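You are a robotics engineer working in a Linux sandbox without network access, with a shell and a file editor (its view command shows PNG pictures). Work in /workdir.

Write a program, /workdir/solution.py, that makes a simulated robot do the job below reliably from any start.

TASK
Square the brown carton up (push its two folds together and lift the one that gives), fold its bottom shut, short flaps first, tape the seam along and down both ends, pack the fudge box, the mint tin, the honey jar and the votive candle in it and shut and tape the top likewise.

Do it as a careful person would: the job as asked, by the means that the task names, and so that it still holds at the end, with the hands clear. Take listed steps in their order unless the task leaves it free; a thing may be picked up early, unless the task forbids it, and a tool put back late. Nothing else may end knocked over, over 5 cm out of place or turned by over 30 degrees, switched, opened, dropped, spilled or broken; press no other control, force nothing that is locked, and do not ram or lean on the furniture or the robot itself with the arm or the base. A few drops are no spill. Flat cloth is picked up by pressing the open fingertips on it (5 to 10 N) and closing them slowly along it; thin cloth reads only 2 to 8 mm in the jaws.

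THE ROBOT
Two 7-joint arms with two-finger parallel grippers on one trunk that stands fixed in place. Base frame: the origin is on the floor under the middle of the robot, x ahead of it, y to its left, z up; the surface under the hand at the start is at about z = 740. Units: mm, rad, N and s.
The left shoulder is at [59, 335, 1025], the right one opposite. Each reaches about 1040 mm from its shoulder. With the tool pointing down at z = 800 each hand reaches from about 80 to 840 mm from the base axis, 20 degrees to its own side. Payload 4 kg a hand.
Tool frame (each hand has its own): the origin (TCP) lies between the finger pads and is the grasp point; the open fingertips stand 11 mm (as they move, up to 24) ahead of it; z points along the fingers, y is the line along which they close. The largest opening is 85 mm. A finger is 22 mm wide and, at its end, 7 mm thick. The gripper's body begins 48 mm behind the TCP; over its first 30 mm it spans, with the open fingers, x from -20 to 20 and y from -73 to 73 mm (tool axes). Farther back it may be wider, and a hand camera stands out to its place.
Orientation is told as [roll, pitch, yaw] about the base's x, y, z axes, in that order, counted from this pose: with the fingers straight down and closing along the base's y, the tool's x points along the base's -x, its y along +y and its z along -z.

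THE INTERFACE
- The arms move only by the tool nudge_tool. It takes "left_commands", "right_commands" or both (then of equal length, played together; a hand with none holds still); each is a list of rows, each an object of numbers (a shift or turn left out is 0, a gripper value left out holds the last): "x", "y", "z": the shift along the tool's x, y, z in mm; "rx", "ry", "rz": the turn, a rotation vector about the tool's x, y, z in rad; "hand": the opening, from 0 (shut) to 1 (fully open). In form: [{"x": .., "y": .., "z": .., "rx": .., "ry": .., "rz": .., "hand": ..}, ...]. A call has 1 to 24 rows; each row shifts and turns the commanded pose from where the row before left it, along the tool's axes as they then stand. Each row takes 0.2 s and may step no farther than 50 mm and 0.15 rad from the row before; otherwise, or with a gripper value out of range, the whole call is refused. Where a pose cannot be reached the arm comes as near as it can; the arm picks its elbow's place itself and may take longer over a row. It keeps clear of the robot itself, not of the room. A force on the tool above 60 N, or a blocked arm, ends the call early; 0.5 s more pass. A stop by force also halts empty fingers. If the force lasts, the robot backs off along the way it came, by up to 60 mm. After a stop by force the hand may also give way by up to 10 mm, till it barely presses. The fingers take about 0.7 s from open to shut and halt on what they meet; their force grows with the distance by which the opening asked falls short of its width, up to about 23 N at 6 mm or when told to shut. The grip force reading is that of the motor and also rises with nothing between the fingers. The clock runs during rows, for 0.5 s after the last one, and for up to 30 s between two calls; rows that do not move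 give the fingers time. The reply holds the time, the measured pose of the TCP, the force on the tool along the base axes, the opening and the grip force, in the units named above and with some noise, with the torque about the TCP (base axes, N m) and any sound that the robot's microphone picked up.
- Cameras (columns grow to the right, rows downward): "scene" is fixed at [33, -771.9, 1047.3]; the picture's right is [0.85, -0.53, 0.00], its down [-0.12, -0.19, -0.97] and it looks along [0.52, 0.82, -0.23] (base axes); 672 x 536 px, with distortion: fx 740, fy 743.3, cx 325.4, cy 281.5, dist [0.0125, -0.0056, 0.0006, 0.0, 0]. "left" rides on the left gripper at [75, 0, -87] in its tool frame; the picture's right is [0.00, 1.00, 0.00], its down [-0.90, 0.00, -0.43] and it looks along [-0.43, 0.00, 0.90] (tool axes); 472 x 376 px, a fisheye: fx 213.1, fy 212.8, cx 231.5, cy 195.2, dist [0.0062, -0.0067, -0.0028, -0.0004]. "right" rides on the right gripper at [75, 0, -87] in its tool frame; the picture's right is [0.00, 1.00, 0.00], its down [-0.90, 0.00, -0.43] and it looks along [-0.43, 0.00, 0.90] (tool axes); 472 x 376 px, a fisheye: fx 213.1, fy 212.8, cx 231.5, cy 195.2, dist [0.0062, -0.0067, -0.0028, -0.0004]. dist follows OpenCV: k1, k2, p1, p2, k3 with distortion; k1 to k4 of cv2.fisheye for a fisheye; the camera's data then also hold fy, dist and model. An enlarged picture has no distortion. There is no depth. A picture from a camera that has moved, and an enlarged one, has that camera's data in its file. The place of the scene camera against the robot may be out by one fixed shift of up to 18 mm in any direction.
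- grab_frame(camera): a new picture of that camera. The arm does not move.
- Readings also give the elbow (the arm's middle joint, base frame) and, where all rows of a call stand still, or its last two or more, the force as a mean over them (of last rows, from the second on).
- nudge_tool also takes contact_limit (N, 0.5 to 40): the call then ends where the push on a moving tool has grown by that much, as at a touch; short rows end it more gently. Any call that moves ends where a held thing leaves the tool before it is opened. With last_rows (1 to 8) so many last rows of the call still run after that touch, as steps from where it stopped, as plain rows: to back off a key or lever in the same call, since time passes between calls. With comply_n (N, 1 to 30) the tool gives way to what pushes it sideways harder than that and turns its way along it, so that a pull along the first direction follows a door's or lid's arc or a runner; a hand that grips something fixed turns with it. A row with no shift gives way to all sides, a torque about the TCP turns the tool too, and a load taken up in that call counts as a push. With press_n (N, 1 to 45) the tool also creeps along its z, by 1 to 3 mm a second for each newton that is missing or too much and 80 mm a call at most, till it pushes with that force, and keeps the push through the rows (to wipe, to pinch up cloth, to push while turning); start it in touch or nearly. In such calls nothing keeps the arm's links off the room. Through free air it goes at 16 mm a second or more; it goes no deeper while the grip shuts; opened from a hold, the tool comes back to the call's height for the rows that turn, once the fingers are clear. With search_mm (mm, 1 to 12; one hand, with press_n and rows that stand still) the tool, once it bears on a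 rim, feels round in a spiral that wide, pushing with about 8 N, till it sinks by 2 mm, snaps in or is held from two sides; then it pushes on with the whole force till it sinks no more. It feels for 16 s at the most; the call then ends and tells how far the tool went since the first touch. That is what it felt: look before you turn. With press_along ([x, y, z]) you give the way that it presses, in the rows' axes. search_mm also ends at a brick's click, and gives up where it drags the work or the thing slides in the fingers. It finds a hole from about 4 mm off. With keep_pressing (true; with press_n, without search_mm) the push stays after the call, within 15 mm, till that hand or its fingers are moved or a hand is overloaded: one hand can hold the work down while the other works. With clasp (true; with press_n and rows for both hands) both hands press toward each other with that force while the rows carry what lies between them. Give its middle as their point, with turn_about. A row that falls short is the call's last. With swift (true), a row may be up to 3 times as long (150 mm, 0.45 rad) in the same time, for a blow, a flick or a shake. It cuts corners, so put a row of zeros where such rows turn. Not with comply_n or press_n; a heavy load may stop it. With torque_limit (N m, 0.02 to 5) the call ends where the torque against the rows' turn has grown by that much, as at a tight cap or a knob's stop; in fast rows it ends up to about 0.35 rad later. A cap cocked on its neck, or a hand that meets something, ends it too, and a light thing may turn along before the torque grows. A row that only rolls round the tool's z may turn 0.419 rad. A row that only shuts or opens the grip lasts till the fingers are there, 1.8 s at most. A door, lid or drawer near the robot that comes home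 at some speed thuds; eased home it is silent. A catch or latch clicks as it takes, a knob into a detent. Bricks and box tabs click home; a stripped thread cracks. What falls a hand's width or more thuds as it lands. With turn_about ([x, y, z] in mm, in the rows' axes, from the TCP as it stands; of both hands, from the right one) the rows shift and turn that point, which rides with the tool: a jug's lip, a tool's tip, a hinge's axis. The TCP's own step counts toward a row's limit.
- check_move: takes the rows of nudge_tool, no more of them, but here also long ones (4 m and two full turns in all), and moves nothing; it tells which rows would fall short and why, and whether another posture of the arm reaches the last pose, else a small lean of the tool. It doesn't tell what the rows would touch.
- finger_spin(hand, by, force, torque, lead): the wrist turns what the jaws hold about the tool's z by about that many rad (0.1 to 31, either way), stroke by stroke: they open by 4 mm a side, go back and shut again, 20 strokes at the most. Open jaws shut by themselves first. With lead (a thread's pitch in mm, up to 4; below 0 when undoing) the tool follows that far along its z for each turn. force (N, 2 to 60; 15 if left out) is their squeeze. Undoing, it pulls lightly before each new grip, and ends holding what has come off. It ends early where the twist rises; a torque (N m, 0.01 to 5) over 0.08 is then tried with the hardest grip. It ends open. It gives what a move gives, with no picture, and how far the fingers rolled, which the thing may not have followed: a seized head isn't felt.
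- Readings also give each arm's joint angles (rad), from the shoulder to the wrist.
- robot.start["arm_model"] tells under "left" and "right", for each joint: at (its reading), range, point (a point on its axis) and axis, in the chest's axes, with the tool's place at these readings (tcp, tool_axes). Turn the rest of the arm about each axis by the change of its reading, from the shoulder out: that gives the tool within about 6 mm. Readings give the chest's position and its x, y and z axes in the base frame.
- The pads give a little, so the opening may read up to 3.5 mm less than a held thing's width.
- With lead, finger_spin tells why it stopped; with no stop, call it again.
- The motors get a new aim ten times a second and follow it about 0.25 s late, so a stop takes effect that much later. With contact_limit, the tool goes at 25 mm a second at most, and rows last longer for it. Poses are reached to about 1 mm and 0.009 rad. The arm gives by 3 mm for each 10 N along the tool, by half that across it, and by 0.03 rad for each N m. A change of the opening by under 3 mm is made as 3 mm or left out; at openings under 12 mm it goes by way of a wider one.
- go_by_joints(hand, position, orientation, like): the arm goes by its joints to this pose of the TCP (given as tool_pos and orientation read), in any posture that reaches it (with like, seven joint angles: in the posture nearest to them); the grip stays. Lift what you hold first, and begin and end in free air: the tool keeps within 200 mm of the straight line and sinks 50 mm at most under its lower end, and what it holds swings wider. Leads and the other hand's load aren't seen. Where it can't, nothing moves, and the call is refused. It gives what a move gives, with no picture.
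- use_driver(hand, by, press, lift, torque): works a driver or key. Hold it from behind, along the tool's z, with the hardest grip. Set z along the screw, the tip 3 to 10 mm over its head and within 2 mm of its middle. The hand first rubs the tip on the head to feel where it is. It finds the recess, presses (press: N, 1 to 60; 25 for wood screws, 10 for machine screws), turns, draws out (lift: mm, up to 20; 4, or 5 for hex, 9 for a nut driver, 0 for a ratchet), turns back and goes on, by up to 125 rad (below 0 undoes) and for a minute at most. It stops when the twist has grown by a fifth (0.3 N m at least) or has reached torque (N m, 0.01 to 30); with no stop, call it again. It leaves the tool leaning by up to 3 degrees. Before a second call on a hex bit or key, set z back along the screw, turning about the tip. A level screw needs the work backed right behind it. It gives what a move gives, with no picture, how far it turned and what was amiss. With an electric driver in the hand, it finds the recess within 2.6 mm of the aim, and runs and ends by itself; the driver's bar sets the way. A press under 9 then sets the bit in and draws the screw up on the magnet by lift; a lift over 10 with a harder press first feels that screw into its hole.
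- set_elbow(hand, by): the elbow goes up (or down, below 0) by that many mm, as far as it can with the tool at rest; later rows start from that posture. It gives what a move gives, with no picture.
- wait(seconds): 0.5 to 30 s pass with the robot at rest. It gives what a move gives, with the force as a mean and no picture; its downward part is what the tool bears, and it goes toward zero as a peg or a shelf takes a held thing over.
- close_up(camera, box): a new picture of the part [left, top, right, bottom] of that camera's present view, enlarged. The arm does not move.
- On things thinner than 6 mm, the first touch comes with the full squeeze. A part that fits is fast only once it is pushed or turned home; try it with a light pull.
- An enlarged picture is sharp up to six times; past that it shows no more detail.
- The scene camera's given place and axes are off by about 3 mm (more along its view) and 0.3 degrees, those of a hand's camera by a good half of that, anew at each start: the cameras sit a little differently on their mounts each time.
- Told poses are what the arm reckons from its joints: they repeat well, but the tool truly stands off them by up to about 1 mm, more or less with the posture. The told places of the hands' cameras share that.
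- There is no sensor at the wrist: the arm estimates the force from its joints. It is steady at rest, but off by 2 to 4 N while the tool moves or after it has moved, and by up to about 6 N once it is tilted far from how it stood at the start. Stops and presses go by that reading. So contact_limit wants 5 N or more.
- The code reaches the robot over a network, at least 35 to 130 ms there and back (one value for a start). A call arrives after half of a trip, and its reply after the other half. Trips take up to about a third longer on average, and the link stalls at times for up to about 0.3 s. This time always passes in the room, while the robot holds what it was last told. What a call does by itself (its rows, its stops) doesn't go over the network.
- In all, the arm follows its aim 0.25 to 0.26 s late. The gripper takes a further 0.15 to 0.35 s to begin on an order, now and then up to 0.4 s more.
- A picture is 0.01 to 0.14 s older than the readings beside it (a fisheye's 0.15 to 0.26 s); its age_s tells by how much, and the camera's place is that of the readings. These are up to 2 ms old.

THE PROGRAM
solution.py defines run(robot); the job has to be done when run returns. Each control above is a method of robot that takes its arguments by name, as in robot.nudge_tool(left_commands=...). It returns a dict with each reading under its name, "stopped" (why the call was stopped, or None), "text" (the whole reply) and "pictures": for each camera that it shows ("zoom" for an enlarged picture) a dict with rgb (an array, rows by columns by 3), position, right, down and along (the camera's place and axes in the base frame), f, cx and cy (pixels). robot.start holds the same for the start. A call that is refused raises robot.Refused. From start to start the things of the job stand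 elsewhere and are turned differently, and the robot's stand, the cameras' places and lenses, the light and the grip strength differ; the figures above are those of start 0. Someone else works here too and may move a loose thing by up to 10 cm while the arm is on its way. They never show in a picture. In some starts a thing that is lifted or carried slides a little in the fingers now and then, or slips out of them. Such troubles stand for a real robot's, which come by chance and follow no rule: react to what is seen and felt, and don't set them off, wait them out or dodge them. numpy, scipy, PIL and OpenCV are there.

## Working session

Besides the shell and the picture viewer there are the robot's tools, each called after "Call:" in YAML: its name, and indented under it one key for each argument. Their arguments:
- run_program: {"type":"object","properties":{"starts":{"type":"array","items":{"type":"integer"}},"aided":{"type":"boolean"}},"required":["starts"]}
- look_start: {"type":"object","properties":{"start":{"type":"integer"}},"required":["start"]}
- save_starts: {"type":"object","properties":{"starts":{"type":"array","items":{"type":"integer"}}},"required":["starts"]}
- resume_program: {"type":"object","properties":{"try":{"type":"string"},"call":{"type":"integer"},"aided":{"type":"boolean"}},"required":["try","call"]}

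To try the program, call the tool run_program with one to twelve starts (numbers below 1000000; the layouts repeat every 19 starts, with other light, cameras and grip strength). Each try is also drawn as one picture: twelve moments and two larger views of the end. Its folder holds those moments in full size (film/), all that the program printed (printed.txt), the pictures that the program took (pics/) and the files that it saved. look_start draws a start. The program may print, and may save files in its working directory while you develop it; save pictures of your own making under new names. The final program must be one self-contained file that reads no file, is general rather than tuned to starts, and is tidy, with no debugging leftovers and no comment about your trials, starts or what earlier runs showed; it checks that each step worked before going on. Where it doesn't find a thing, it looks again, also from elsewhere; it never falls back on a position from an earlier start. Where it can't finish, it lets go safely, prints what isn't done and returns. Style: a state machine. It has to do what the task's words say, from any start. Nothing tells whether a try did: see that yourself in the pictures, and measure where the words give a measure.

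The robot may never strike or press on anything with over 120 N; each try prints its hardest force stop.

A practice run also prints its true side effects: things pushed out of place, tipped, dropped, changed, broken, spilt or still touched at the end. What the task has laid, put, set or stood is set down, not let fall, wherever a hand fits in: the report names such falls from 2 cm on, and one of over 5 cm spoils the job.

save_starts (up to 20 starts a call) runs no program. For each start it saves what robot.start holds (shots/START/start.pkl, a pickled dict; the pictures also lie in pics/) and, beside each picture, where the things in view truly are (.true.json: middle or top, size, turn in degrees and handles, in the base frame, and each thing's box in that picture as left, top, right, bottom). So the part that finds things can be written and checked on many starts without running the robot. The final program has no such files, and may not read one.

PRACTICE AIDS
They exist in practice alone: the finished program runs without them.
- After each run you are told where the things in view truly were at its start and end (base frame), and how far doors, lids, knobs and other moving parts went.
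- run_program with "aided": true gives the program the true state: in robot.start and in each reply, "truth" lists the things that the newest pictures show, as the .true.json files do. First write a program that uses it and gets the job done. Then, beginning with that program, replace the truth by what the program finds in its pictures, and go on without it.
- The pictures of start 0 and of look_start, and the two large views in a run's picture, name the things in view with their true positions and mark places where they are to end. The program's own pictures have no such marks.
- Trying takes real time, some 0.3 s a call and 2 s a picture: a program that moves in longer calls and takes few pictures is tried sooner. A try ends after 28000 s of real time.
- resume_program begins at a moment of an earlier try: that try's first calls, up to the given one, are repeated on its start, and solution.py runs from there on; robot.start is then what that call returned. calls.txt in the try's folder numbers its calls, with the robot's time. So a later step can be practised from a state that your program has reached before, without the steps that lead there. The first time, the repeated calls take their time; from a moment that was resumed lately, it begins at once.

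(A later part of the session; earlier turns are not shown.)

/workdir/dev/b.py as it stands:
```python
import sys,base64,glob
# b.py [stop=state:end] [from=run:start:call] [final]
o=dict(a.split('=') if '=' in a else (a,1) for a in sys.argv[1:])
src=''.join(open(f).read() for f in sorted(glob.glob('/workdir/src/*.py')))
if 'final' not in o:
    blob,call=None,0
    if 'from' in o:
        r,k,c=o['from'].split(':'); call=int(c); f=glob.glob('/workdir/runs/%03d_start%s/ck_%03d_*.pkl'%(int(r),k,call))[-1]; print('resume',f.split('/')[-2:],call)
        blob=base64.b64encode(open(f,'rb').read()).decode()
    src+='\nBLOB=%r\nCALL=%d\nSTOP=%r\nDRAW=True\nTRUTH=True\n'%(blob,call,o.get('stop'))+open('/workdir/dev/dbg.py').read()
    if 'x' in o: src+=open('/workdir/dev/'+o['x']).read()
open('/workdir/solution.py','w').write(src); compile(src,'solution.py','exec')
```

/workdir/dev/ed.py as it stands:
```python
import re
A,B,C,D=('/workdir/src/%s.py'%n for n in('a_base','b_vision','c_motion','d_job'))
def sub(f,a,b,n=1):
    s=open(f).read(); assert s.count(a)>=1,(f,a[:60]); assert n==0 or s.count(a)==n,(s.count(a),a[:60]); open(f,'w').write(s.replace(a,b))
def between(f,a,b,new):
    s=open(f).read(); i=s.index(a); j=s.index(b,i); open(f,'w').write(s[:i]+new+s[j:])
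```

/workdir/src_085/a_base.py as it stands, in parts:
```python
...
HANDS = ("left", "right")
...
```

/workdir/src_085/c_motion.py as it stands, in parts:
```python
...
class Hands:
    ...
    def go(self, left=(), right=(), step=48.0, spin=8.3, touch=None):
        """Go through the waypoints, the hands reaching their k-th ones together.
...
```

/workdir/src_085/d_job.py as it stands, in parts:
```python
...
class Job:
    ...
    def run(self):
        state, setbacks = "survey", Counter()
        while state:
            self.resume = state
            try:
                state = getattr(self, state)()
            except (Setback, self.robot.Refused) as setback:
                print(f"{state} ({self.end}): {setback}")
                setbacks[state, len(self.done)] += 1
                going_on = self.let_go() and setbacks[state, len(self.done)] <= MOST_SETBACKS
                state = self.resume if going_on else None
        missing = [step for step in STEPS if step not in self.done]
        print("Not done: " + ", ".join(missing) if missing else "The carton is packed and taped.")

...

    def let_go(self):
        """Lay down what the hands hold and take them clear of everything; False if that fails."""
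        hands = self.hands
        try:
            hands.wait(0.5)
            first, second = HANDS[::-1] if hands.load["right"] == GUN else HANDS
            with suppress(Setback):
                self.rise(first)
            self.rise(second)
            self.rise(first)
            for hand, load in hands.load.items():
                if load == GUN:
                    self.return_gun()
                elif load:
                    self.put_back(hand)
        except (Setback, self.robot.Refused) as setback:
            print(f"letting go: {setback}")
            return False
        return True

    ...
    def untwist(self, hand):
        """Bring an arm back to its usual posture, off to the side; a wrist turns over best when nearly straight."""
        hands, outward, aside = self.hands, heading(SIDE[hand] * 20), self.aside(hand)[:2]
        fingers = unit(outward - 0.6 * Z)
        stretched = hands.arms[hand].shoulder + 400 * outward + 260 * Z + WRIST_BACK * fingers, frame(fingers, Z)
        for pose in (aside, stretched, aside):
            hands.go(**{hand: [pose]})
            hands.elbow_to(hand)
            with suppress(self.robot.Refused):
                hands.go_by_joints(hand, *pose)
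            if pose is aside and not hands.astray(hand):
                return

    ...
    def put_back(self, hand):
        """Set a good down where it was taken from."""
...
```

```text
reassess (bottom): left hand out of reach, approached as far as the arm can: row 4 (row 4: joint 5, 7 at its end (1 is at the shoulder); short by 35.0 mm and 0.0 rad)
reassess (bottom): left hand out of reach, approached as far as the arm can: row 4 (row 4: joint 5, 7 at its end (1 is at the shoulder); short by 34.0 mm and 0.0 rad)
reassess (bottom): left hand out of reach, approached as far as the arm can: row 4 (row 4: joint 5, 7 at its end (1 is at the shoulder); short by 35.0 mm and 0.0 rad)
reassess (bottom): left hand out of reach, approached as far as the arm can: row 4 (row 4: joint 5, 7 at its end (1 is at the shoulder); short by 35.0 mm and 0.0 rad)
reassess (bottom): left hand out of reach, approached as far as the arm can: row 4 (row 4: joint 5, 7 at its end (1 is at the shoulder); short by 35.0 mm and 0.0 rad)
Not done: square the carton up, fold the bottom shut, tape the bottom, turn the carton over, pack the fudge box, pack the mint tin, pack the honey jar, pack the votive candle, fold the top shut, tape the top

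start 147: the program ran to its end; ended at 761 s after 408 calls; force stops 0; side effects: none; picture: runs/086_start147/film.png
truly, at the start (base frame, mm): brown carton middle [324.0, -94.0, 742.0], turned -72.0 degrees; fudge box middle [590.0, 67.0, 755.0], turned 159.0 degrees; brown carton inside top [281.0, -107.0, 818.0], turned -72.0 degrees; mint tin middle [319.0, 152.0, 752.0], turned 27.0 degrees; honey jar middle [421.0, 112.0, 761.0], turned -176.0 degrees; votive candle middle [372.0, 280.0, 759.0], turned -97.0 degrees; brown carton back top flap middle [454.0, -209.0, 751.0], turned to 0.0 degrees (shut 90.0, open 0.0); leaflet middle [670.0, -221.0, 873.0], turned -87.0 degrees; brown carton right top flap middle [461.0, -243.0, 744.0], turned to -0.0 degrees (shut 90.0, open 0.0); brown carton back wall middle [370.0, -236.0, 751.0], turned to 178.0 degrees (shut 90.0, open 0.0); brown carton right wall middle [381.0, -270.0, 744.0], turned to 2.0 degrees (shut 90.0, open 0.0); brown carton right bottom flap middle [300.0, -296.0, 744.0], turned to -0.0 degrees (shut 90.0, open 0.0); brown carton back bottom flap middle [285.0, -263.0, 751.0], turned to 0.0 degrees (shut 90.0, open 0.0); brown carton front top flap middle [408.0, -66.0, 742.0], turned to 0.0 degrees (shut 90.0, open 0.0); brown carton left top flap middle [394.0, -34.0, 748.0], turned to 0.0 degrees (shut 90.0, open 0.0); brown carton left wall middle [313.0, -60.0, 748.0], turned to 2.0 degrees (shut 90.0, open 0.0)
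truly, at the end (base frame, mm): brown carton middle [470.0, -195.0, 792.0], turned -89.0 degrees; green tape gun middle [423.0, -569.0, 769.0], turned -6.0 degrees; brown carton right top flap middle [392.0, -273.0, 839.0], turned to 90.7 degrees (shut 90.0, open 0.0); brown carton left top flap middle [393.0, -126.0, 838.0], turned to 91.7 degrees (shut 90.0, open 0.0); brown carton right wall middle [394.0, -311.0, 792.0], turned to 87.4 degrees (shut 90.0, open 0.0); brown carton left wall middle [391.0, -88.0, 792.0], turned to 87.4 degrees (shut 90.0, open 0.0); brown carton back top flap middle [354.0, -203.0, 843.0], turned to 90.2 degrees (shut 90.0, open 0.0); brown carton front top flap middle [431.0, -196.0, 843.0], turned to 90.3 degrees (shut 90.0, open 0.0); brown carton right bottom flap middle [392.0, -273.0, 745.0], turned to 89.7 degrees (shut 90.0, open 0.0)
truly, parts that move: brown carton back top flap turns from 90 (shut) to 0 (open) degrees: 0 at the start, 0 to 90.3 on the way, 90.2 at the end; brown carton right top flap turns from 90 (shut) to 0 (open) degrees: -0 at the start, -0 to 150.6 on the way, 90.7 at the end; brown carton back wall turns from 90 (shut) to 0 (open) degrees: 178 at the start, 45 to 178 on the way, 92.6 at the end; brown carton right wall turns from 90 (shut) to 0 (open) degrees: 2 at the start, 2 to 135 on the way, 87.4 at the end; brown carton right bottom flap turns from 90 (shut) to 0 (open) degrees: -0 at the start, -0 to 153.4 on the way, 89.7 at the end; brown carton back bottom flap turns from 90 (shut) to 0 (open) degrees: 0 at the start, 0 to 90.4 on the way, 90 at the end; brown carton front top flap turns from 90 (shut) to 0 (open) degrees: 0 at the start, 0 to 90.4 on the way, 90.3 at the end; brown carton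 left top flap turns from 90 (shut) to 0 (open) degrees: 0 at the start, 0 to 152.4 on the way, 91.7 at the end
pack (top): the fudge box has been moved
pack (top): the fudge box cannot be grasped where it lies
The carton is packed and taped.

start 148: the program ran to its end; ended at 709 s after 367 calls; force stops 0; side effects: none; picture: runs/086_start148/film.png
truly, at the start (base frame, mm): brown carton middle [485.0, -157.0, 742.0], turned -80.0 degrees; fudge box middle [581.0, 67.0, 755.0], turned 152.0 degrees; brown carton inside top [441.0, -165.0, 818.0], turned -80.0 degrees; mint tin middle [319.0, 51.0, 752.0], turned -99.0 degrees; honey jar middle [428.0, 45.0, 761.0], turned -162.0 degrees; votive candle middle [312.0, 131.0, 759.0], turned 59.0 degrees; brown carton back wall middle [511.0, -304.0, 751.0], turned to 178.0 degrees (shut 90.0, open 0.0); brown carton right bottom flap middle [434.0, -354.0, 744.0], turned to -0.0 degrees (shut 90.0, open 0.0); brown carton back bottom flap middle [424.0, -320.0, 751.0], turned to 0.0 degrees (shut 90.0, open 0.0); brown carton back top flap middle [599.0, -288.0, 751.0], turned to 0.0 degrees (shut 90.0, open 0.0); green tape gun middle [425.0, -534.0, 769.0], turned 15.0 degrees; brown carton front bottom flap middle [397.0, -172.0, 742.0], turned to 0.0 degrees (shut 90.0, open 0.0); leaflet middle [798.0, -253.0, 873.0], turned -75.0 degrees; brown carton front top flap middle [572.0, -141.0, 742.0], turned to 0.0 degrees (shut 90.0, open 0.0); brown carton left wall middle [478.0, -122.0, 748.0], turned to 2.0 degrees (shut 90.0, open 0.0); brown carton left bottom flap middle [395.0, -137.0, 748.0], turned to 0.0 degrees (shut 90.0, open 0.0)
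truly, at the end (base frame, mm): brown carton middle [521.0, -192.0, 792.0], turned -89.0 degrees; green tape gun middle [430.0, -540.0, 769.0], turned 14.0 degrees; brown carton right top flap middle [444.0, -271.0, 839.0], turned to 90.7 degrees (shut 90.0, open 0.0); brown carton right wall middle [446.0, -309.0, 792.0], turned to 87.4 degrees (shut 90.0, open 0.0); brown carton left top flap middle [444.0, -123.0, 837.0], turned to 92.5 degrees (shut 90.0, open 0.0); brown carton left wall middle [442.0, -85.0, 792.0], turned to 87.4 degrees (shut 90.0, open 0.0); brown carton back top flap middle [405.0, -201.0, 843.0], turned to 90.2 degrees (shut 90.0, open 0.0); brown carton front top flap middle [483.0, -193.0, 843.0], turned to 90.4 degrees (shut 90.0, open 0.0); brown carton back wall middle [367.0, -202.0, 792.0], turned to 92.6 degrees (shut 90.0, open 0.0)
truly, parts that move: brown carton back wall turns from 90 (shut) to 0 (open) degrees: 178 at the start, 45 to 178 on the way, 92.6 at the end; brown carton right bottom flap turns from 90 (shut) to 0 (open) degrees: -0 at the start, -0 to 152.4 on the way, 89.7 at the end; brown carton back bottom flap turns from 90 (shut) to 0 (open) degrees: 0 at the start, 0 to 90.4 on the way, 90 at the end; brown carton back top flap turns from 90 (shut) to 0 (open) degrees: 0 at the start, 0 to 90.4 on the way, 90.2 at the end; brown carton front bottom flap turns from 90 (shut) to 0 (open) degrees: 0 at the start, 0 to 90.4 on the way, 90 at the end; brown carton front top flap turns from 90 (shut) to 0 (open) degrees: 0 at the start, 0 to 90.4 on the way, 90.4 at the end; brown carton left wall turns from 90 (shut) to 0 (open) degrees: 2 at the start, 2 to 135 on the way, 87.4 at the end; brown carton left bottom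 flap turns from 90 (shut) to 0 (open) degrees: 0 at the start, 0 to 153.4 on the way, 89.7 at the end
The carton is packed and taped.

start 149: the program ran to its end; ended at 705 s after 368 calls; force stops 0; side effects: none; picture: runs/086_start149/film.png
truly, at the start (base frame, mm): brown carton middle [445.0, -203.0, 742.0], turned -88.0 degrees; fudge box middle [530.0, 53.0, 755.0], turned -156.0 degrees; brown carton inside top [401.0, -205.0, 818.0], turned -88.0 degrees; mint tin middle [419.0, 113.0, 752.0], turned 61.0 degrees; honey jar middle [504.0, 241.0, 761.0], turned -96.0 degrees; votive candle middle [416.0, -24.0, 759.0], turned 36.0 degrees; brown carton back wall middle [451.0, -353.0, 751.0], turned to 178.0 degrees (shut 90.0, open 0.0); brown carton back top flap middle [540.0, -349.0, 751.0], turned to 0.0 degrees (shut 90.0, open 0.0); brown carton back bottom flap middle [362.0, -356.0, 751.0], turned to 0.0 degrees (shut 90.0, open 0.0); brown carton right wall middle [452.0, -388.0, 744.0], turned to 2.0 degrees (shut 90.0, open 0.0); brown carton right top flap middle [537.0, -385.0, 744.0], turned to -0.0 degrees (shut 90.0, open 0.0); brown carton right bottom flap middle [367.0, -391.0, 744.0], turned to -0.0 degrees (shut 90.0, open 0.0); brown carton left wall middle [444.0, -168.0, 748.0], turned to 2.0 degrees (shut 90.0, open 0.0); brown carton front top flap middle [534.0, -200.0, 742.0], turned to 0.0 degrees (shut 90.0, open 0.0); brown carton front bottom flap middle [356.0, -207.0, 742.0], turned to 0.0 degrees (shut 90.0, open 0.0); brown carton left top flap middle [529.0, -165.0, 748.0], turned to 0.0 degrees (shut 90.0, open 0.0)
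truly, at the end (base frame, mm): brown carton middle [523.0, -226.0, 792.0], turned -91.0 degrees; green tape gun middle [470.0, -578.0, 769.0], turned -2.0 degrees; brown carton right top flap middle [443.0, -302.0, 839.0], turned to 90.5 degrees (shut 90.0, open 0.0); brown carton right wall middle [444.0, -340.0, 792.0], turned to 87.5 degrees (shut 90.0, open 0.0); brown carton left top flap middle [449.0, -154.0, 838.0], turned to 92.1 degrees (shut 90.0, open 0.0); brown carton left wall middle [448.0, -116.0, 792.0], turned to 87.5 degrees (shut 90.0, open 0.0); brown carton back top flap middle [407.0, -230.0, 843.0], turned to 90.2 degrees (shut 90.0, open 0.0); brown carton front top flap middle [484.0, -226.0, 843.0], turned to 90.4 degrees (shut 90.0, open 0.0); brown carton back wall middle [369.0, -230.0, 792.0], turned to 92.5 degrees (shut 90.0, open 0.0)
truly, parts that move: brown carton back wall turns from 90 (shut) to 0 (open) degrees: 178 at the start, 45 to 178 on the way, 92.5 at the end; brown carton back top flap turns from 90 (shut) to 0 (open) degrees: 0 at the start, 0 to 90.4 on the way, 90.2 at the end; brown carton back bottom flap turns from 90 (shut) to 0 (open) degrees: 0 at the start, 0 to 90.4 on the way, 90 at the end; brown carton right wall turns from 90 (shut) to 0 (open) degrees: 2 at the start, 2 to 135 on the way, 87.5 at the end; brown carton right top flap turns from 90 (shut) to 0 (open) degrees: -0 at the start, -0 to 150.2 on the way, 90.5 at the end; brown carton right bottom flap turns from 90 (shut) to 0 (open) degrees: -0 at the start, -0 to 151.9 on the way, 89.7 at the end; brown carton left wall turns from 90 (shut) to 0 (open) degrees: 2 at the start, 2 to 135 on the way, 87.5 at the end; brown carton front top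 flap turns from 90 (shut) to 0 (open) degrees: 0 at the start, -1.1 to 90.4 on the way, 90.4 at the end
The carton is packed and taped.

start 150: the program ran to its end; ended at 684 s after 363 calls; force stops 0; side effects: none; picture: runs/086_start150/film.png
truly, at the start (base frame, mm): brown carton middle [444.0, -214.0, 742.0], turned -93.0 degrees; fudge box middle [352.0, 119.0, 755.0], turned -146.0 degrees; brown carton inside top [400.0, -211.0, 818.0], turned -93.0 degrees; mint tin middle [416.0, -1.0, 752.0], turned -93.0 degrees; honey jar middle [381.0, 242.0, 761.0], turned 90.0 degrees; votive candle middle [523.0, 44.0, 759.0], turned 50.0 degrees; brown carton back top flap middle [524.0, -369.0, 751.0], turned to 0.0 degrees (shut 90.0, open 0.0); brown carton back wall middle [435.0, -364.0, 751.0], turned to 178.0 degrees (shut 90.0, open 0.0); brown carton front top flap middle [533.0, -219.0, 742.0], turned to 0.0 degrees (shut 90.0, open 0.0); brown carton left top flap middle [531.0, -184.0, 748.0], turned to 0.0 degrees (shut 90.0, open 0.0); brown carton left wall middle [446.0, -179.0, 748.0], turned to 2.0 degrees (shut 90.0, open 0.0); brown carton back bottom flap middle [347.0, -358.0, 751.0], turned to 0.0 degrees (shut 90.0, open 0.0); brown carton right bottom flap middle [349.0, -394.0, 744.0], turned to -0.0 degrees (shut 90.0, open 0.0); brown carton front bottom flap middle [356.0, -209.0, 742.0], turned to 0.0 degrees (shut 90.0, open 0.0); green tape gun middle [446.0, -563.0, 769.0], turned 19.0 degrees; leaflet middle [766.0, -133.0, 873.0], turned -71.0 degrees
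truly, at the end (base frame, mm): brown carton middle [529.0, -204.0, 792.0], turned -88.0 degrees; green tape gun middle [452.0, -564.0, 769.0], turned 18.0 degrees; brown carton right top flap middle [453.0, -283.0, 839.0], turned to 90.6 degrees (shut 90.0, open 0.0); brown carton left top flap middle [451.0, -136.0, 839.0], turned to 90.3 degrees (shut 90.0, open 0.0); brown carton right wall middle [455.0, -321.0, 792.0], turned to 87.5 degrees (shut 90.0, open 0.0); brown carton left wall middle [448.0, -97.0, 792.0], turned to 87.5 degrees (shut 90.0, open 0.0); brown carton back top flap middle [413.0, -214.0, 843.0], turned to 90.2 degrees (shut 90.0, open 0.0); brown carton front top flap middle [490.0, -205.0, 843.0], turned to 90.3 degrees (shut 90.0, open 0.0); brown carton back wall middle [375.0, -215.0, 792.0], turned to 92.5 degrees (shut 90.0, open 0.0)
truly, parts that move: brown carton back top flap turns from 90 (shut) to 0 (open) degrees: 0 at the start, 0 to 90.3 on the way, 90.2 at the end; brown carton back wall turns from 90 (shut) to 0 (open) degrees: 178 at the start, 45 to 178 on the way, 92.5 at the end; brown carton front top flap turns from 90 (shut) to 0 (open) degrees: 0 at the start, -0.3 to 90.3 on the way, 90.3 at the end; brown carton left top flap turns from 90 (shut) to 0 (open) degrees: 0 at the start, 0 to 149.9 on the way, 90.3 at the end; brown carton left wall turns from 90 (shut) to 0 (open) degrees: 2 at the start, 2 to 135 on the way, 87.5 at the end; brown carton back bottom flap turns from 90 (shut) to 0 (open) degrees: 0 at the start, 0 to 90.4 on the way, 90 at the end; brown carton right bottom flap turns from 90 (shut) to 0 (open) degrees: -0 at the start, -0 to 152.5 on the way, 89.7 at the end; brown carton front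 bottom flap turns from 90 (shut) to 0 (open) degrees: 0 at the start, 0 to 90.4 on the way, 90 at the end
The carton is packed and taped.

start 151: the program ran to its end; ended at 683 s after 365 calls; force stops 0; side effects: none; picture: runs/086_start151/film.png
truly, at the start (base frame, mm): brown carton middle [426.0, -175.0, 742.0], turned -100.0 degrees; fudge box middle [563.0, 183.0, 755.0], turned -95.0 degrees; brown carton inside top [382.0, -167.0, 818.0], turned -100.0 degrees; mint tin middle [288.0, 199.0, 752.0], turned -7.0 degrees; honey jar middle [516.0, 86.0, 761.0], turned 23.0 degrees; votive candle middle [509.0, -9.0, 759.0], turned 11.0 degrees; brown carton back top flap middle [488.0, -338.0, 751.0], turned to 0.0 degrees (shut 90.0, open 0.0); brown carton back wall middle [400.0, -323.0, 751.0], turned to 178.0 degrees (shut 90.0, open 0.0); brown carton front top flap middle [513.0, -190.0, 742.0], turned to 0.0 degrees (shut 90.0, open 0.0); brown carton left top flap middle [515.0, -155.0, 748.0], turned to 0.0 degrees (shut 90.0, open 0.0); brown carton left wall middle [432.0, -140.0, 748.0], turned to 2.0 degrees (shut 90.0, open 0.0); brown carton back bottom flap middle [313.0, -308.0, 751.0], turned to 0.0 degrees (shut 90.0, open 0.0); leaflet middle [729.0, -200.0, 873.0], turned -90.0 degrees; brown carton front bottom flap middle [338.0, -160.0, 742.0], turned to 0.0 degrees (shut 90.0, open 0.0); brown carton left bottom flap middle [348.0, -126.0, 748.0], turned to 0.0 degrees (shut 90.0, open 0.0); green tape gun middle [389.0, -541.0, 769.0], turned 10.0 degrees
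truly, at the end (base frame, mm): brown carton middle [516.0, -201.0, 792.0], turned -88.0 degrees; green tape gun middle [392.0, -542.0, 769.0], turned 9.0 degrees; brown carton right top flap middle [440.0, -280.0, 839.0], turned to 90.7 degrees (shut 90.0, open 0.0); brown carton left top flap middle [439.0, -132.0, 838.0], turned to 91.5 degrees (shut 90.0, open 0.0); brown carton left wall middle [436.0, -94.0, 792.0], turned to 87.4 degrees (shut 90.0, open 0.0); brown carton right wall middle [443.0, -318.0, 792.0], turned to 87.4 degrees (shut 90.0, open 0.0); brown carton back top flap middle [401.0, -210.0, 843.0], turned to 90.2 degrees (shut 90.0, open 0.0); brown carton front top flap middle [478.0, -202.0, 843.0], turned to 90.3 degrees (shut 90.0, open 0.0)
truly, parts that move: brown carton back top flap turns from 90 (shut) to 0 (open) degrees: 0 at the start, 0 to 90.4 on the way, 90.2 at the end; brown carton back wall turns from 90 (shut) to 0 (open) degrees: 178 at the start, 45 to 178 on the way, 92.6 at the end; brown carton front top flap turns from 90 (shut) to 0 (open) degrees: 0 at the start, 0 to 90.4 on the way, 90.3 at the end; brown carton left top flap turns from 90 (shut) to 0 (open) degrees: 0 at the start, 0 to 152.1 on the way, 91.5 at the end; brown carton left wall turns from 90 (shut) to 0 (open) degrees: 2 at the start, 2 to 135 on the way, 87.4 at the end; brown carton back bottom flap turns from 90 (shut) to 0 (open) degrees: 0 at the start, 0 to 90.4 on the way, 90 at the end; brown carton front bottom flap turns from 90 (shut) to 0 (open) degrees: 0 at the start, 0 to 90.4 on the way, 90 at the end; brown carton left bottom flap turns from 90 (shut) to 0 (open) degrees: 0 at the start, 0 to 151 on the way, 89.7 at the end
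The carton is packed and taped.

start 152: the program ran to its end; ended at 694 s after 364 calls; force stops 0; side effects: none; picture: runs/086_start152/film.png
truly, at the start (base frame, mm): brown carton middle [431.0, -118.0, 742.0], turned -86.0 degrees; fudge box middle [534.0, 71.0, 755.0], turned -25.0 degrees; brown carton inside top [386.0, -121.0, 818.0], turned -86.0 degrees; mint tin middle [408.0, 101.0, 752.0], turned 139.0 degrees; honey jar middle [459.0, 184.0, 761.0], turned -97.0 degrees; votive candle middle [539.0, 175.0, 759.0], turned -90.0 degrees; brown carton back top flap middle [530.0, -261.0, 751.0], turned to 0.0 degrees (shut 90.0, open 0.0); brown carton back wall middle [442.0, -268.0, 751.0], turned to 178.0 degrees (shut 90.0, open 0.0); brown carton right top flap middle [529.0, -296.0, 744.0], turned to -0.0 degrees (shut 90.0, open 0.0); brown carton right wall middle [444.0, -303.0, 744.0], turned to 2.0 degrees (shut 90.0, open 0.0); brown carton front top flap middle [519.0, -112.0, 742.0], turned to 0.0 degrees (shut 90.0, open 0.0); brown carton back bottom flap middle [353.0, -274.0, 751.0], turned to 0.0 degrees (shut 90.0, open 0.0); brown carton left top flap middle [513.0, -77.0, 748.0], turned to 0.0 degrees (shut 90.0, open 0.0); brown carton left wall middle [428.0, -83.0, 748.0], turned to 2.0 degrees (shut 90.0, open 0.0); brown carton right bottom flap middle [360.0, -309.0, 744.0], turned to -0.0 degrees (shut 90.0, open 0.0); brown carton front bottom flap middle [342.0, -125.0, 742.0], turned to 0.0 degrees (shut 90.0, open 0.0)
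truly, at the end (base frame, mm): brown carton middle [509.0, -194.0, 792.0], turned -89.0 degrees; green tape gun middle [530.0, -515.0, 769.0], turned 36.0 degrees; brown carton right top flap middle [433.0, -272.0, 839.0], turned to 90.6 degrees (shut 90.0, open 0.0); brown carton left top flap middle [433.0, -125.0, 837.0], turned to 92.7 degrees (shut 90.0, open 0.0); brown carton right wall middle [435.0, -310.0, 792.0], turned to 87.4 degrees (shut 90.0, open 0.0); brown carton left wall middle [430.0, -87.0, 792.0], turned to 87.4 degrees (shut 90.0, open 0.0); brown carton back top flap middle [394.0, -203.0, 843.0], turned to 90.2 degrees (shut 90.0, open 0.0); brown carton front top flap middle [471.0, -195.0, 843.0], turned to 90.4 degrees (shut 90.0, open 0.0); brown carton back wall middle [356.0, -203.0, 792.0], turned to 92.6 degrees (shut 90.0, open 0.0)
truly, parts that move: brown carton back top flap turns from 90 (shut) to 0 (open) degrees: 0 at the start, 0 to 90.3 on the way, 90.2 at the end; brown carton back wall turns from 90 (shut) to 0 (open) degrees: 178 at the start, 45 to 178 on the way, 92.6 at the end; brown carton right top flap turns from 90 (shut) to 0 (open) degrees: -0 at the start, -0 to 150.5 on the way, 90.6 at the end; brown carton right wall turns from 90 (shut) to 0 (open) degrees: 2 at the start, 2 to 135 on the way, 87.4 at the end; brown carton front top flap turns from 90 (shut) to 0 (open) degrees: 0 at the start, 0 to 90.4 on the way, 90.4 at the end; brown carton back bottom flap turns from 90 (shut) to 0 (open) degrees: 0 at the start, 0 to 90.4 on the way, 90 at the end; brown carton left top flap turns from 90 (shut) to 0 (open) degrees: 0 at the start, 0 to 154.1 on the way, 92.7 at the end; brown carton left wall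 turns from 90 (shut) to 0 (open) degrees: 2 at the start, 2 to 135 on the way, 87.4 at the end
The carton is packed and taped.

start 153: the program ran to its end; ended at 728 s after 378 calls; force stops 0; side effects: none; picture: runs/086_start153/film.png
truly, at the start (base frame, mm): brown carton middle [387.0, -66.0, 742.0], turned -114.0 degrees; fudge box middle [497.0, 124.0, 755.0], turned 94.0 degrees; brown carton inside top [347.0, -48.0, 818.0], turned -114.0 degrees; mint tin middle [487.0, 235.0, 752.0], turned 107.0 degrees; honey jar middle [610.0, 76.0, 761.0], turned 104.0 degrees; votive candle middle [394.0, 161.0, 759.0], turned -100.0 degrees; brown carton left top flap middle [479.0, -69.0, 748.0], turned to 0.0 degrees (shut 90.0, open 0.0); brown carton front top flap middle [468.0, -103.0, 742.0], turned to 0.0 degrees (shut 90.0, open 0.0); leaflet middle [761.0, -134.0, 873.0], turned -90.0 degrees; brown carton back top flap middle [408.0, -239.0, 751.0], turned to 0.0 degrees (shut 90.0, open 0.0); brown carton left wall middle [402.0, -34.0, 748.0], turned to 2.0 degrees (shut 90.0, open 0.0); brown carton back wall middle [326.0, -203.0, 751.0], turned to 178.0 degrees (shut 90.0, open 0.0); brown carton left bottom flap middle [324.0, 0.0, 748.0], turned to 0.0 degrees (shut 90.0, open 0.0); brown carton front bottom flap middle [306.0, -30.0, 742.0], turned to 0.0 degrees (shut 90.0, open 0.0); brown carton back bottom flap middle [245.0, -167.0, 751.0], turned to 0.0 degrees (shut 90.0, open 0.0); brown carton right bottom flap middle [234.0, -201.0, 744.0], turned to -0.0 degrees (shut 90.0, open 0.0)
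truly, at the end (base frame, mm): brown carton middle [517.0, -193.0, 792.0], turned -88.0 degrees; green tape gun middle [432.0, -517.0, 769.0], turned 8.0 degrees; brown carton right top flap middle [441.0, -272.0, 839.0], turned to 90.6 degrees (shut 90.0, open 0.0); brown carton left top flap middle [439.0, -125.0, 838.0], turned to 91.4 degrees (shut 90.0, open 0.0); brown carton left wall middle [436.0, -87.0, 792.0], turned to 87.5 degrees (shut 90.0, open 0.0); brown carton right wall middle [443.0, -310.0, 792.0], turned to 87.5 degrees (shut 90.0, open 0.0); brown carton back top flap middle [401.0, -203.0, 843.0], turned to 90.2 degrees (shut 90.0, open 0.0); brown carton front top flap middle [478.0, -194.0, 843.0], turned to 90.3 degrees (shut 90.0, open 0.0)
truly, parts that move: brown carton left top flap turns from 90 (shut) to 0 (open) degrees: 0 at the start, 0 to 151.9 on the way, 91.4 at the end; brown carton front top flap turns from 90 (shut) to 0 (open) degrees: 0 at the start, 0 to 90.4 on the way, 90.3 at the end; brown carton back top flap turns from 90 (shut) to 0 (open) degrees: 0 at the start, 0 to 90.4 on the way, 90.2 at the end; brown carton left wall turns from 90 (shut) to 0 (open) degrees: 2 at the start, 2 to 135 on the way, 87.5 at the end; brown carton back wall turns from 90 (shut) to 0 (open) degrees: 178 at the start, 45 to 178 on the way, 92.5 at the end; brown carton left bottom flap turns from 90 (shut) to 0 (open) degrees: 0 at the start, 0 to 150.6 on the way, 89.7 at the end; brown carton front bottom flap turns from 90 (shut) to 0 (open) degrees: 0 at the start, 0 to 90.3 on the way, 90 at the end; brown carton back bottom flap turns from 90 (shut) to 0 (open) degrees: 0 at the start, 0 to 90.4 on the way, 90 at the end
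The carton is packed and taped.

start 154: the program ran to its end; ended at 703 s after 373 calls; force stops 0; side effects: none; picture: runs/086_start154/film.png
truly, at the start (base frame, mm): brown carton middle [543.0, -250.0, 742.0], turned -78.0 degrees; fudge box middle [636.0, 8.0, 755.0], turned -19.0 degrees; brown carton inside top [499.0, -259.0, 818.0], turned -78.0 degrees; mint tin middle [429.0, 150.0, 752.0], turned -139.0 degrees; honey jar middle [517.0, -81.0, 761.0], turned -180.0 degrees; votive candle middle [418.0, -17.0, 759.0], turned 120.0 degrees; brown carton back bottom flap middle [487.0, -415.0, 751.0], turned to 0.0 degrees (shut 90.0, open 0.0); brown carton right bottom flap middle [498.0, -449.0, 744.0], turned to -0.0 degrees (shut 90.0, open 0.0); brown carton back wall middle [574.0, -397.0, 751.0], turned to 178.0 degrees (shut 90.0, open 0.0); brown carton right wall middle [581.0, -431.0, 744.0], turned to 2.0 degrees (shut 90.0, open 0.0); brown carton back top flap middle [661.0, -378.0, 751.0], turned to 0.0 degrees (shut 90.0, open 0.0); brown carton front bottom flap middle [456.0, -269.0, 742.0], turned to 0.0 degrees (shut 90.0, open 0.0); brown carton right top flap middle [664.0, -414.0, 744.0], turned to -0.0 degrees (shut 90.0, open 0.0); brown carton left bottom flap middle [453.0, -233.0, 748.0], turned to 0.0 degrees (shut 90.0, open 0.0); green tape gun middle [466.0, -649.0, 769.0], turned -3.0 degrees; brown carton left top flap middle [619.0, -198.0, 748.0], turned to 0.0 degrees (shut 90.0, open 0.0)
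truly, at the end (base frame, mm): brown carton middle [516.0, -274.0, 792.0], turned -90.0 degrees; green tape gun middle [471.0, -649.0, 769.0], turned -3.0 degrees; brown carton right top flap middle [438.0, -351.0, 839.0], turned to 90.7 degrees (shut 90.0, open 0.0); brown carton right wall middle [440.0, -389.0, 792.0], turned to 87.5 degrees (shut 90.0, open 0.0); brown carton left top flap middle [440.0, -204.0, 838.0], turned to 91.6 degrees (shut 90.0, open 0.0); brown carton left wall middle [439.0, -166.0, 792.0], turned to 87.5 degrees (shut 90.0, open 0.0); brown carton back top flap middle [401.0, -281.0, 843.0], turned to 90.1 degrees (shut 90.0, open 0.0); brown carton front top flap middle [478.0, -274.0, 843.0], turned to 90.3 degrees (shut 90.0, open 0.0); brown carton back wall middle [363.0, -281.0, 792.0], turned to 92.5 degrees (shut 90.0, open 0.0)
truly, parts that move: brown carton back bottom flap turns from 90 (shut) to 0 (open) degrees: 0 at the start, 0 to 90.4 on the way, 90 at the end; brown carton right bottom flap turns from 90 (shut) to 0 (open) degrees: -0 at the start, -0 to 152.7 on the way, 89.7 at the end; brown carton back wall turns from 90 (shut) to 0 (open) degrees: 178 at the start, 45 to 178 on the way, 92.5 at the end; brown carton right wall turns from 90 (shut) to 0 (open) degrees: 2 at the start, 2 to 135 on the way, 87.5 at the end; brown carton back top flap turns from 90 (shut) to 0 (open) degrees: 0 at the start, 0 to 90.3 on the way, 90.1 at the end; brown carton front bottom flap turns from 90 (shut) to 0 (open) degrees: 0 at the start, 0 to 90.4 on the way, 90 at the end; brown carton right top flap turns from 90 (shut) to 0 (open) degrees: -0 at the start, -0 to 150.7 on the way, 90.7 at the end; brown carton left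 bottom flap turns from 90 (shut) to 0 (open) degrees: 0 at the start, 0 to 152 on the way, 89.7 at the end
The carton is packed and taped.

start 156: the program ran to its end; ended at 769 s after 389 calls; force stops 0; side effects: none; picture: runs/086_start156/film.png
truly, at the start (base frame, mm): brown carton middle [374.0, -35.0, 742.0], turned -92.0 degrees; fudge box middle [603.0, 212.0, 755.0], turned 156.0 degrees; brown carton inside top [330.0, -33.0, 818.0], turned -92.0 degrees; mint tin middle [361.0, 170.0, 752.0], turned -12.0 degrees; honey jar middle [269.0, 194.0, 761.0], turned -107.0 degrees; votive candle middle [381.0, 281.0, 759.0], turned 18.0 degrees; leaflet middle [671.0, -88.0, 873.0], turned -92.0 degrees; brown carton back top flap middle [458.0, -188.0, 751.0], turned to 0.0 degrees (shut 90.0, open 0.0); brown carton front top flap middle [463.0, -38.0, 742.0], turned to 0.0 degrees (shut 90.0, open 0.0); brown carton left top flap middle [460.0, -3.0, 748.0], turned to 0.0 degrees (shut 90.0, open 0.0); brown carton back wall middle [369.0, -185.0, 751.0], turned to 178.0 degrees (shut 90.0, open 0.0); brown carton left wall middle [375.0, 0.0, 748.0], turned to 2.0 degrees (shut 90.0, open 0.0); brown carton back bottom flap middle [281.0, -182.0, 751.0], turned to 0.0 degrees (shut 90.0, open 0.0); brown carton front bottom flap middle [286.0, -32.0, 742.0], turned to 0.0 degrees (shut 90.0, open 0.0); brown carton left bottom flap middle [291.0, 3.0, 748.0], turned to 0.0 degrees (shut 90.0, open 0.0); green tape gun middle [415.0, -397.0, 769.0], turned -4.0 degrees
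truly, at the end (base frame, mm): brown carton middle [468.0, -153.0, 792.0], turned -89.0 degrees; green tape gun middle [419.0, -400.0, 769.0], turned -4.0 degrees; brown carton left top flap middle [392.0, -84.0, 839.0], turned to 90.9 degrees (shut 90.0, open 0.0); brown carton right top flap middle [391.0, -231.0, 839.0], turned to 90.7 degrees (shut 90.0, open 0.0); brown carton left wall middle [389.0, -46.0, 792.0], turned to 87.5 degrees (shut 90.0, open 0.0); brown carton right wall middle [393.0, -269.0, 792.0], turned to 87.5 degrees (shut 90.0, open 0.0); brown carton back top flap middle [353.0, -161.0, 843.0], turned to 90.2 degrees (shut 90.0, open 0.0); brown carton front top flap middle [430.0, -154.0, 843.0], turned to 90.3 degrees (shut 90.0, open 0.0)
truly, parts that move: brown carton back top flap turns from 90 (shut) to 0 (open) degrees: 0 at the start, 0 to 90.4 on the way, 90.2 at the end; brown carton front top flap turns from 90 (shut) to 0 (open) degrees: 0 at the start, 0 to 90.4 on the way, 90.3 at the end; brown carton left top flap turns from 90 (shut) to 0 (open) degrees: 0 at the start, 0 to 151 on the way, 90.9 at the end; brown carton back wall turns from 90 (shut) to 0 (open) degrees: 178 at the start, 45 to 178 on the way, 92.5 at the end; brown carton left wall turns from 90 (shut) to 0 (open) degrees: 2 at the start, 2 to 135 on the way, 87.5 at the end; brown carton back bottom flap turns from 90 (shut) to 0 (open) degrees: 0 at the start, 0 to 90.4 on the way, 90 at the end; brown carton front bottom flap turns from 90 (shut) to 0 (open) degrees: 0 at the start, 0 to 90.4 on the way, 90 at the end; brown carton left bottom flap turns from 90 (shut) to 0 (open) degrees: 0 at the start, 0 to 154.6 on the way, 89.7 at the end
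The carton is packed and taped.
```

```bash
cd /workdir; grep -v "^   fit\|pic " runs/086_start146/log.txt | sed 's/ e\[[^]]*\]//g' | cut -c1-230 | head -48; echo; grep -v "^   fit\|pic " runs/080_start127/log.txt | sed 's/ e\[[^]]*\]//g' | cut -c1-230 | sed -n 10,28p
```

```text
STATE survey bottom call 0 carton [ 450. -150.    0.] station None
 #1 t7 overviews:1051  L F[-1 -0 0] g85 q[0.5 0.1 -0.2 1.5 0.0 1.5 -0.7] E[84 324 1445] R F[-2 2 2] g85 q[-1.1 -0.2 -0.9 1.7 -0.2 1.6 0.2] E[13 -257 1437] 
STATE square_up bottom call 4 carton [ 369.2 -259.    18.4] station [ 400. -260.    0.]
   LONG left 252
 #5 t18 square_up:1200  L F[0 0 1] g0 q[0.6 0.5 -0.7 1.8 0.5 0.9 1.9] E[228 235 1399] R F[0 -1 4] g0 q[-1.0 0.3 -0.8 2.1 0.3 0.8 -1.0] E[124 -443 1425] 
 #6 t20 square_up:1200  L F[-0 -1 1] g0 q[0.6 0.7 -0.9 1.8 0.8 0.9 2.6] E[290 185 1346] R F[-0 -1 4] g0 q[-0.9 0.5 -0.6 2.1 0.4 0.6 -1.2] E[171 -484 1400] 
 #10 t24 square_up:1207  L F[0 0 2] g0 q[0.7 0.8 -0.7 1.9 0.9 0.8 2.4] E[301 146 1317] R F[-0 -1 2] g0 q[-0.8 0.6 -0.5 2.2 0.6 0.4 -1.4] E[232 -501 1369] 
 #14 t29 square_up:1210  L F[-7 20 -1] g0 q[0.7 0.9 -0.7 1.8 0.9 0.8 2.4] E[308 135 1303] R F[7 -21 -2] g0 q[-0.6 0.6 -0.3 2.2 0.6 0.3 -1.5] E[251 -480 1368] 
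 #15 t31 square_up:1214  L F[-4 11 2] g0 q[0.6 0.8 -0.8 1.8 0.8 0.9 2.5] E[298 161 1328] R F[4 -10 -2] g0 q[-0.7 0.6 -0.4 2.2 0.6 0.3 -1.4] E[250 -490 1365] 
 #16 t37 square_up:1214  L F[-1 2 -2] g0 q[0.7 0.7 -0.6 2.2 2.1 0.4 1.2] E[258 168 1359] R F[0 -1 1] g0 q[-0.2 0.2 -0.6 2.3 0.7 0.7 -2.1] E[131 -351 1439] 
 #17 t40 square_up:1214  L F[-6 14 -2] g0 q[0.7 0.5 -0.6 2.0 1.1 0.4 2.2] E[223 201 1391] R F[5 -12 1] g0 q[-0.3 0.2 -0.6 2.3 0.6 0.7 -1.9] E[120 -356 1441] 
 #19 t47 square_up:1216  L F[-0 -0 -1] g0 q[0.8 0.8 -0.5 2.2 2.1 0.4 1.2] E[262 128 1334] R F[-1 2 0] g0 q[-0.3 0.2 -0.5 2.3 0.8 0.6 -2.1] E[141 -359 1437] 
 #20 t51 square_up:1219  L F[-0 -1 -1] g0 q[2.4 0.2 1.4 2.0 2.8 -0.6 0.5] E[15 270 1439] R F[-1 2 0] g0 q[-0.6 -0.0 -0.6 2.0 0.4 1.0 -1.4] E[40 -323 1445] 
STATE stand_up bottom call 20 carton [ 363.2 -248.3   18.9] station [ 400. -260.    0.]
 #21 t54 look_down:1038  L F[-0 -2 -1] g85 q[1.4 0.3 1.0 1.6 2.9 -1.4 2.8] E[88 221 1430] R F[0 -2 1] g85 q[-0.4 0.0 -0.7 1.9 0.0 1.2 -0.3] E[57 -336 1446] 
 #22 t57 untwist:1027  L F[0 -0 -0] g85 q[2.0 0.1 1.9 1.8 3.1 -1.4 3.1] E[54 285 1443]  
    TXT left hand out of reach, approached as far as the arm can: row 4 (row 4: joint 5, 7 at its end (1 is at the shoulder); short by 35.0 mm and 0.0 rad)
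SETBACK OutOfReach('left hand out of reach, approached as far as the arm can: row 4 (row 4: joint 5, 7 at its end (1 is at the shoulder); short by 35.0 mm and 0.0 rad)')
 #24 t59 rise:992  L F[0 -0 -0] g85 q[2.0 0.1 1.9 1.8 3.1 -1.4 3.1] E[54 285 1443] 
 #25 t61 rise:992  R F[-1 0 -1] g85 q[-0.4 -0.0 -0.7 1.8 -0.0 1.3 -0.2] E[37 -327 1445] 
 #26 t62 rise:992  L F[0 -1 -0] g85 q[2.0 0.1 1.9 1.8 3.1 -1.4 3.1] E[54 285 1443] 
STATE reassess bottom call 26 carton [ 363.2 -248.3   18.9] station [ 400. -260.    0.]
 #27 t63 look_down:1038  L F[-0 -0 -2] g85 q[1.5 0.4 1.3 1.6 2.8 -1.5 3.0] E[76 175 1416] R F[0 -0 -1] g85 q[-0.3 -0.0 -0.8 1.6 -0.0 1.6 -0.5] E[43 -332 1445] 
 #28 t65 untwist:1027  L F[-1 -1 -1] g85 q[2.0 0.1 1.9 1.8 3.1 -1.4 3.1] E[58 288 1444]  
    TXT left hand out of reach, approached as far as the arm can: row 4 (row 4: joint 5, 7 at its end (1 is at the shoulder); short by 35.0 mm and 0.0 rad)
SETBACK OutOfReach('left hand out of reach, approached as far as the arm can: row 4 (row 4: joint 5, 7 at its end (1 is at the shoulder); short by 35.0 mm and 0.0 rad)')
 #30 t67 rise:992  L F[-1 -1 -1] g85 q[2.0 0.1 1.9 1.8 3.1 -1.4 3.1] E[58 288 1444] 
 #31 t68 rise:992  R F[1 0 -1] g85 q[-0.3 -0.0 -0.8 1.6 -0.0 1.6 -0.5] E[44 -333 1445] 
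 #32 t70 rise:992  L F[-1 -1 -1] g85 q[2.0 0.1 1.9 1.8 3.1 -1.4 3.1] E[58 288 1444] 
STATE reassess bottom call 32 carton [ 363.2 -248.3   18.9] station [ 400. -260.    0.]
 #33 t71 look_down:1038  L F[-1 -0 -1] g85 q[1.5 0.4 1.3 1.6 2.8 -1.5 3.0] E[74 175 1416] R F[0 1 -1] g85 q[-0.3 -0.0 -0.8 1.6 -0.0 1.6 -0.5] E[44 -333 1445] 
 #34 t73 untwist:1027  L F[-0 -1 -2] g85 q[2.0 0.1 1.9 1.8 3.1 -1.4 3.1] E[56 286 1444]  
    TXT left hand out of reach, approached as far as the arm can: row 4 (row 4: joint 5, 7 at its end (1 is at the shoulder); short by 36.0 mm and 0.0 rad)
SETBACK OutOfReach('left hand out of reach, approached as far as the arm can: row 4 (row 4: joint 5, 7 at its end (1 is at the shoulder); short by 36.0 mm and 0.0 rad)')
 #36 t75 rise:992  L F[-0 -1 -3] g85 q[2.0 0.1 1.9 1.8 3.1 -1.4 3.1] E[56 286 1444] 
 #37 t76 rise:992  R F[0 0 -1] g85 q[-0.3 -0.0 -0.8 1.6 -0.0 1.6 -0.5] E[44 -333 1445] 
 #38 t77 rise:992  L F[-0 -1 -2] g85 q[2.0 0.1 1.9 1.8 3.1 -1.4 3.1] E[56 286 1444] 
STATE reassess bottom call 38 carton [ 363.2 -248.3   18.9] station [ 400. -260.    0.]
 #39 t79 look_down:1038  L F[0 -0 -0] g85 q[1.5 0.4 1.3 1.6 2.8 -1.5 3.0] E[74 169 1414] R F[1 0 -1] g85 q[-0.3 -0.0 -0.8 1.6 -0.0 1.6 -0.5] E[44 -333 1445] 
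 #40 t81 untwist:1027  L F[-0 -1 -1] g85 q[2.0 0.1 1.9 1.8 3.1 -1.4 3.0] E[57 288 1444]  
    TXT left hand out of reach, approached as far as the arm can: row 4 (row 4: joint 5, 7 at its end (1 is at the shoulder); short by 33.0 mm and 0.0 rad)
SETBACK OutOfReach('left hand out of reach, approached as far as the arm can: row 4 (row 4: joint 5, 7 at its end (1 is at the shoulder); short by 33.0 mm and 0.0 rad)')
 #42 t83 rise:992  L F[-0 -1 -1] g85 q[2.0 0.1 1.9 1.8 3.1 -1.4 3.0] E[57 288 1444] 
 #43 t84 rise:992  R F[1 -0 -1] g85 q[-0.3 -0.0 -0.8 1.6 -0.0 1.6 -0.5] E[44 -333 1445] 
 #44 t85 rise:992  L F[0 -1 -1] g85 q[2.0 0.1 1.9 1.8 3.1 -1.4 3.0] E[57 288 1444] 
STATE reassess bottom call 44 carton [ 363.2 -248.3   18.9] station [ 400. -260.    0.]
 #45 t88 look_down:1038  L F[-1 0 -1] g85 q[1.6 0.4 1.3 1.6 2.8 -1.5 2.9] E[73 176 1417] R F[1 -1 -1] g85 q[-0.3 -0.0 -0.8 1.6 -0.0 1.6 -0.5] E[44 -333 1445] 
 #46 t90 untwist:1027  L F[0 -0 -1] g85 q[2.0 0.1 1.9 1.8 3.1 -1.4 3.1] E[55 287 1444]  

 #16 t36 square_up:1211  L F[1 4 -2] g0 q[1.4 0.6 0.4 2.2 0.8 -0.3 2.4] E[100 99 1374] R F[1 -2 2] g0 q[-0.3 0.2 -0.6 2.3 0.7 0.7 -2.2] E[133 -357 1438] 
 #17 t38 square_up:1211  L F[-3 16 -2] g0 q[0.8 0.5 -0.5 2.0 0.9 0.3 2.4] E[201 195 1398] R F[5 -12 1] g0 q[-0.4 0.2 -0.7 2.3 0.6 0.7 -2.0] E[122 -363 1440] 
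 #19 t46 square_up:1213  L F[1 -0 -0] g0 q[1.4 0.7 0.4 2.2 0.9 -0.3 2.3] E[109 57 1341] R F[0 2 1] g0 q[-0.3 0.2 -0.5 2.3 0.8 0.7 -2.1] E[142 -365 1436] 
 #20 t49 square_up:1216  L F[2 3 0] g0 q[0.1 0.2 -1.1 2.0 0.4 0.7 2.9] E[142 330 1438] R F[0 0 -2] g0 q[-0.7 -0.0 -0.7 2.0 0.4 1.0 -1.4] E[41 -322 1445] 
STATE stand_up bottom call 20 carton [ 364.  -248.7   18.1] station [ 410. -270.    0.]
   LONG left -251
 #21 t54 look_down:1035  L F[0 2 -0] g85 q[0.2 0.2 -0.6 1.7 0.1 1.2 0.2] E[126 322 1440] R F[2 -1 0] g85 q[-0.5 -0.0 -0.7 2.0 0.1 1.2 -0.5] E[48 -331 1445] 
 #22 t56 look_down:1035  L F[-0 1 1] g85 q[0.3 0.2 -0.4 1.6 0.1 1.4 -0.7] E[142 312 1437] R F[2 -2 0] g85 q[-0.5 0.0 -0.8 1.9 0.0 1.2 -0.3] E[57 -337 1446] 
 #25 t60 carry:1244  L F[1 1 1] g0 q[0.7 0.5 -0.4 2.1 -0.1 0.0 -1.2] E[211 218 1401] R F[0 -0 1] g0 q[-1.0 0.8 -0.8 1.6 0.1 1.3 0.6] E[221 -591 1313] 
 #29 t63 squeeze:1229  L F[-3 9 2] g0 q[0.7 0.5 -0.3 2.0 -0.1 0.1 -1.2] E[213 200 1395] R F[2 -9 -1] g0 q[-1.0 0.8 -0.8 1.7 0.0 1.2 0.6] E[217 -580 1325] 
 #30 t66 carry:1247  L F[2 8 -0] g0 q[0.3 0.7 -0.7 1.7 -0.1 0.4 -0.6] E[318 265 1351] R F[-2 -7 0] g0 q[-1.1 0.7 -0.8 1.8 -0.1 1.0 0.5] E[167 -569 1355] 
 #31 t68 carry:1248  L F[1 -1 -1] g0 q[0.2 0.7 -0.7 1.8 -0.1 0.4 -0.6] E[323 272 1348] R F[-1 3 -0] g0 q[-1.1 0.7 -0.7 1.8 -0.1 1.0 0.5] E[170 -578 1347] 
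 #32 t70 carry:1250  L F[-0 -0 -2] g0 q[0.1 0.5 -0.8 1.7 -0.1 0.7 -0.7] E[252 328 1399] R F[-2 2 -1] g0 q[-1.2 0.6 -0.8 1.6 -0.2 1.4 0.5] E[130 -536 1385] 
 #33 t72 look_down:1035  L F[-1 -0 -1] g85 q[0.2 0.3 -0.6 1.5 0.2 1.4 -0.8] E[170 320 1431] R F[-2 1 -2] g85 q[-0.5 0.1 -0.8 1.8 0.1 1.2 -0.3] E[104 -363 1442] 
 #36 t74 stand_up:1270  L F[3 0 1] g0 q[-0.2 0.2 -0.8 1.9 -0.3 0.8 -0.2] E[130 354 1439] R F[1 1 3] g0 q[-1.3 0.3 -1.0 1.9 -0.3 1.1 0.7] E[85 -435 1432] 
 #37 t75 stand_up:1270  L F[3 1 1] g0 q[-0.2 0.2 -0.8 1.9 -0.3 0.8 -0.2] E[130 354 1439]  
    TXT left hand out of reach, approached as far as the arm can: row 1
 #38 t77 stand_up:1270  L F[2 -0 0] g0 q[-0.6 0.7 -1.4 2.2 -0.5 0.1 0.5] E[266 478 1360] R F[3 -0 3] g0 q[-1.5 0.7 -1.0 1.8 -0.3 1.3 1.2] E[76 -608 1341] 
 #39 t80 stand_up:1270  L F[2 -0 1] g0 q[-0.2 0.3 -0.7 2.2 -1.5 0.6 1.3] E[182 363 1426]  
```

```bash
cd /workdir/dev; cat > e87.py <<'EOF'
from ed import *
sub(D,'''                going_on = self.let_go() and setbacks''','''                going_on = self.let_go(setback) and setbacks''')
sub(D,'''    def let_go(self):
        """Lay down what the hands hold and take them clear of everything; False if that fails."""
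''','''    def let_go(self, cause):
        """Lay down what the hands hold and take them clear of everything; False if that fails."""
''')
sub(D,'''                    self.put_back(hand)
        except (Setback''','''                    self.put_back(hand)
            for hand in filter(hands.astray, HANDS if isinstance(cause, OutOfReach) else ()):
                self.untwist(hand)
        except (Setback''')
sub(D,'''        for pose in (aside, stretched, aside):
            hands.go(**{hand: [pose]})
''','''        for pose in (aside, stretched, aside):
            with suppress(OutOfReach):
                hands.go(**{hand: [pose]})
''')
EOF
python3 e87.py; grep -n "let_go" *.py ../src/*.py | grep -v "^e[0-9]" | head; cd ..; python3 dev/b.py from=86:146:20 stop=fold_long:bottom
```

```text
../src/d_job.py:39:                going_on = self.let_go(setback) and setbacks[state, len(self.done)] <= MOST_SETBACKS
../src/d_job.py:48:    def let_go(self, cause):
resume ['086_start146', 'ck_020_stand_up.pkl'] 20
```

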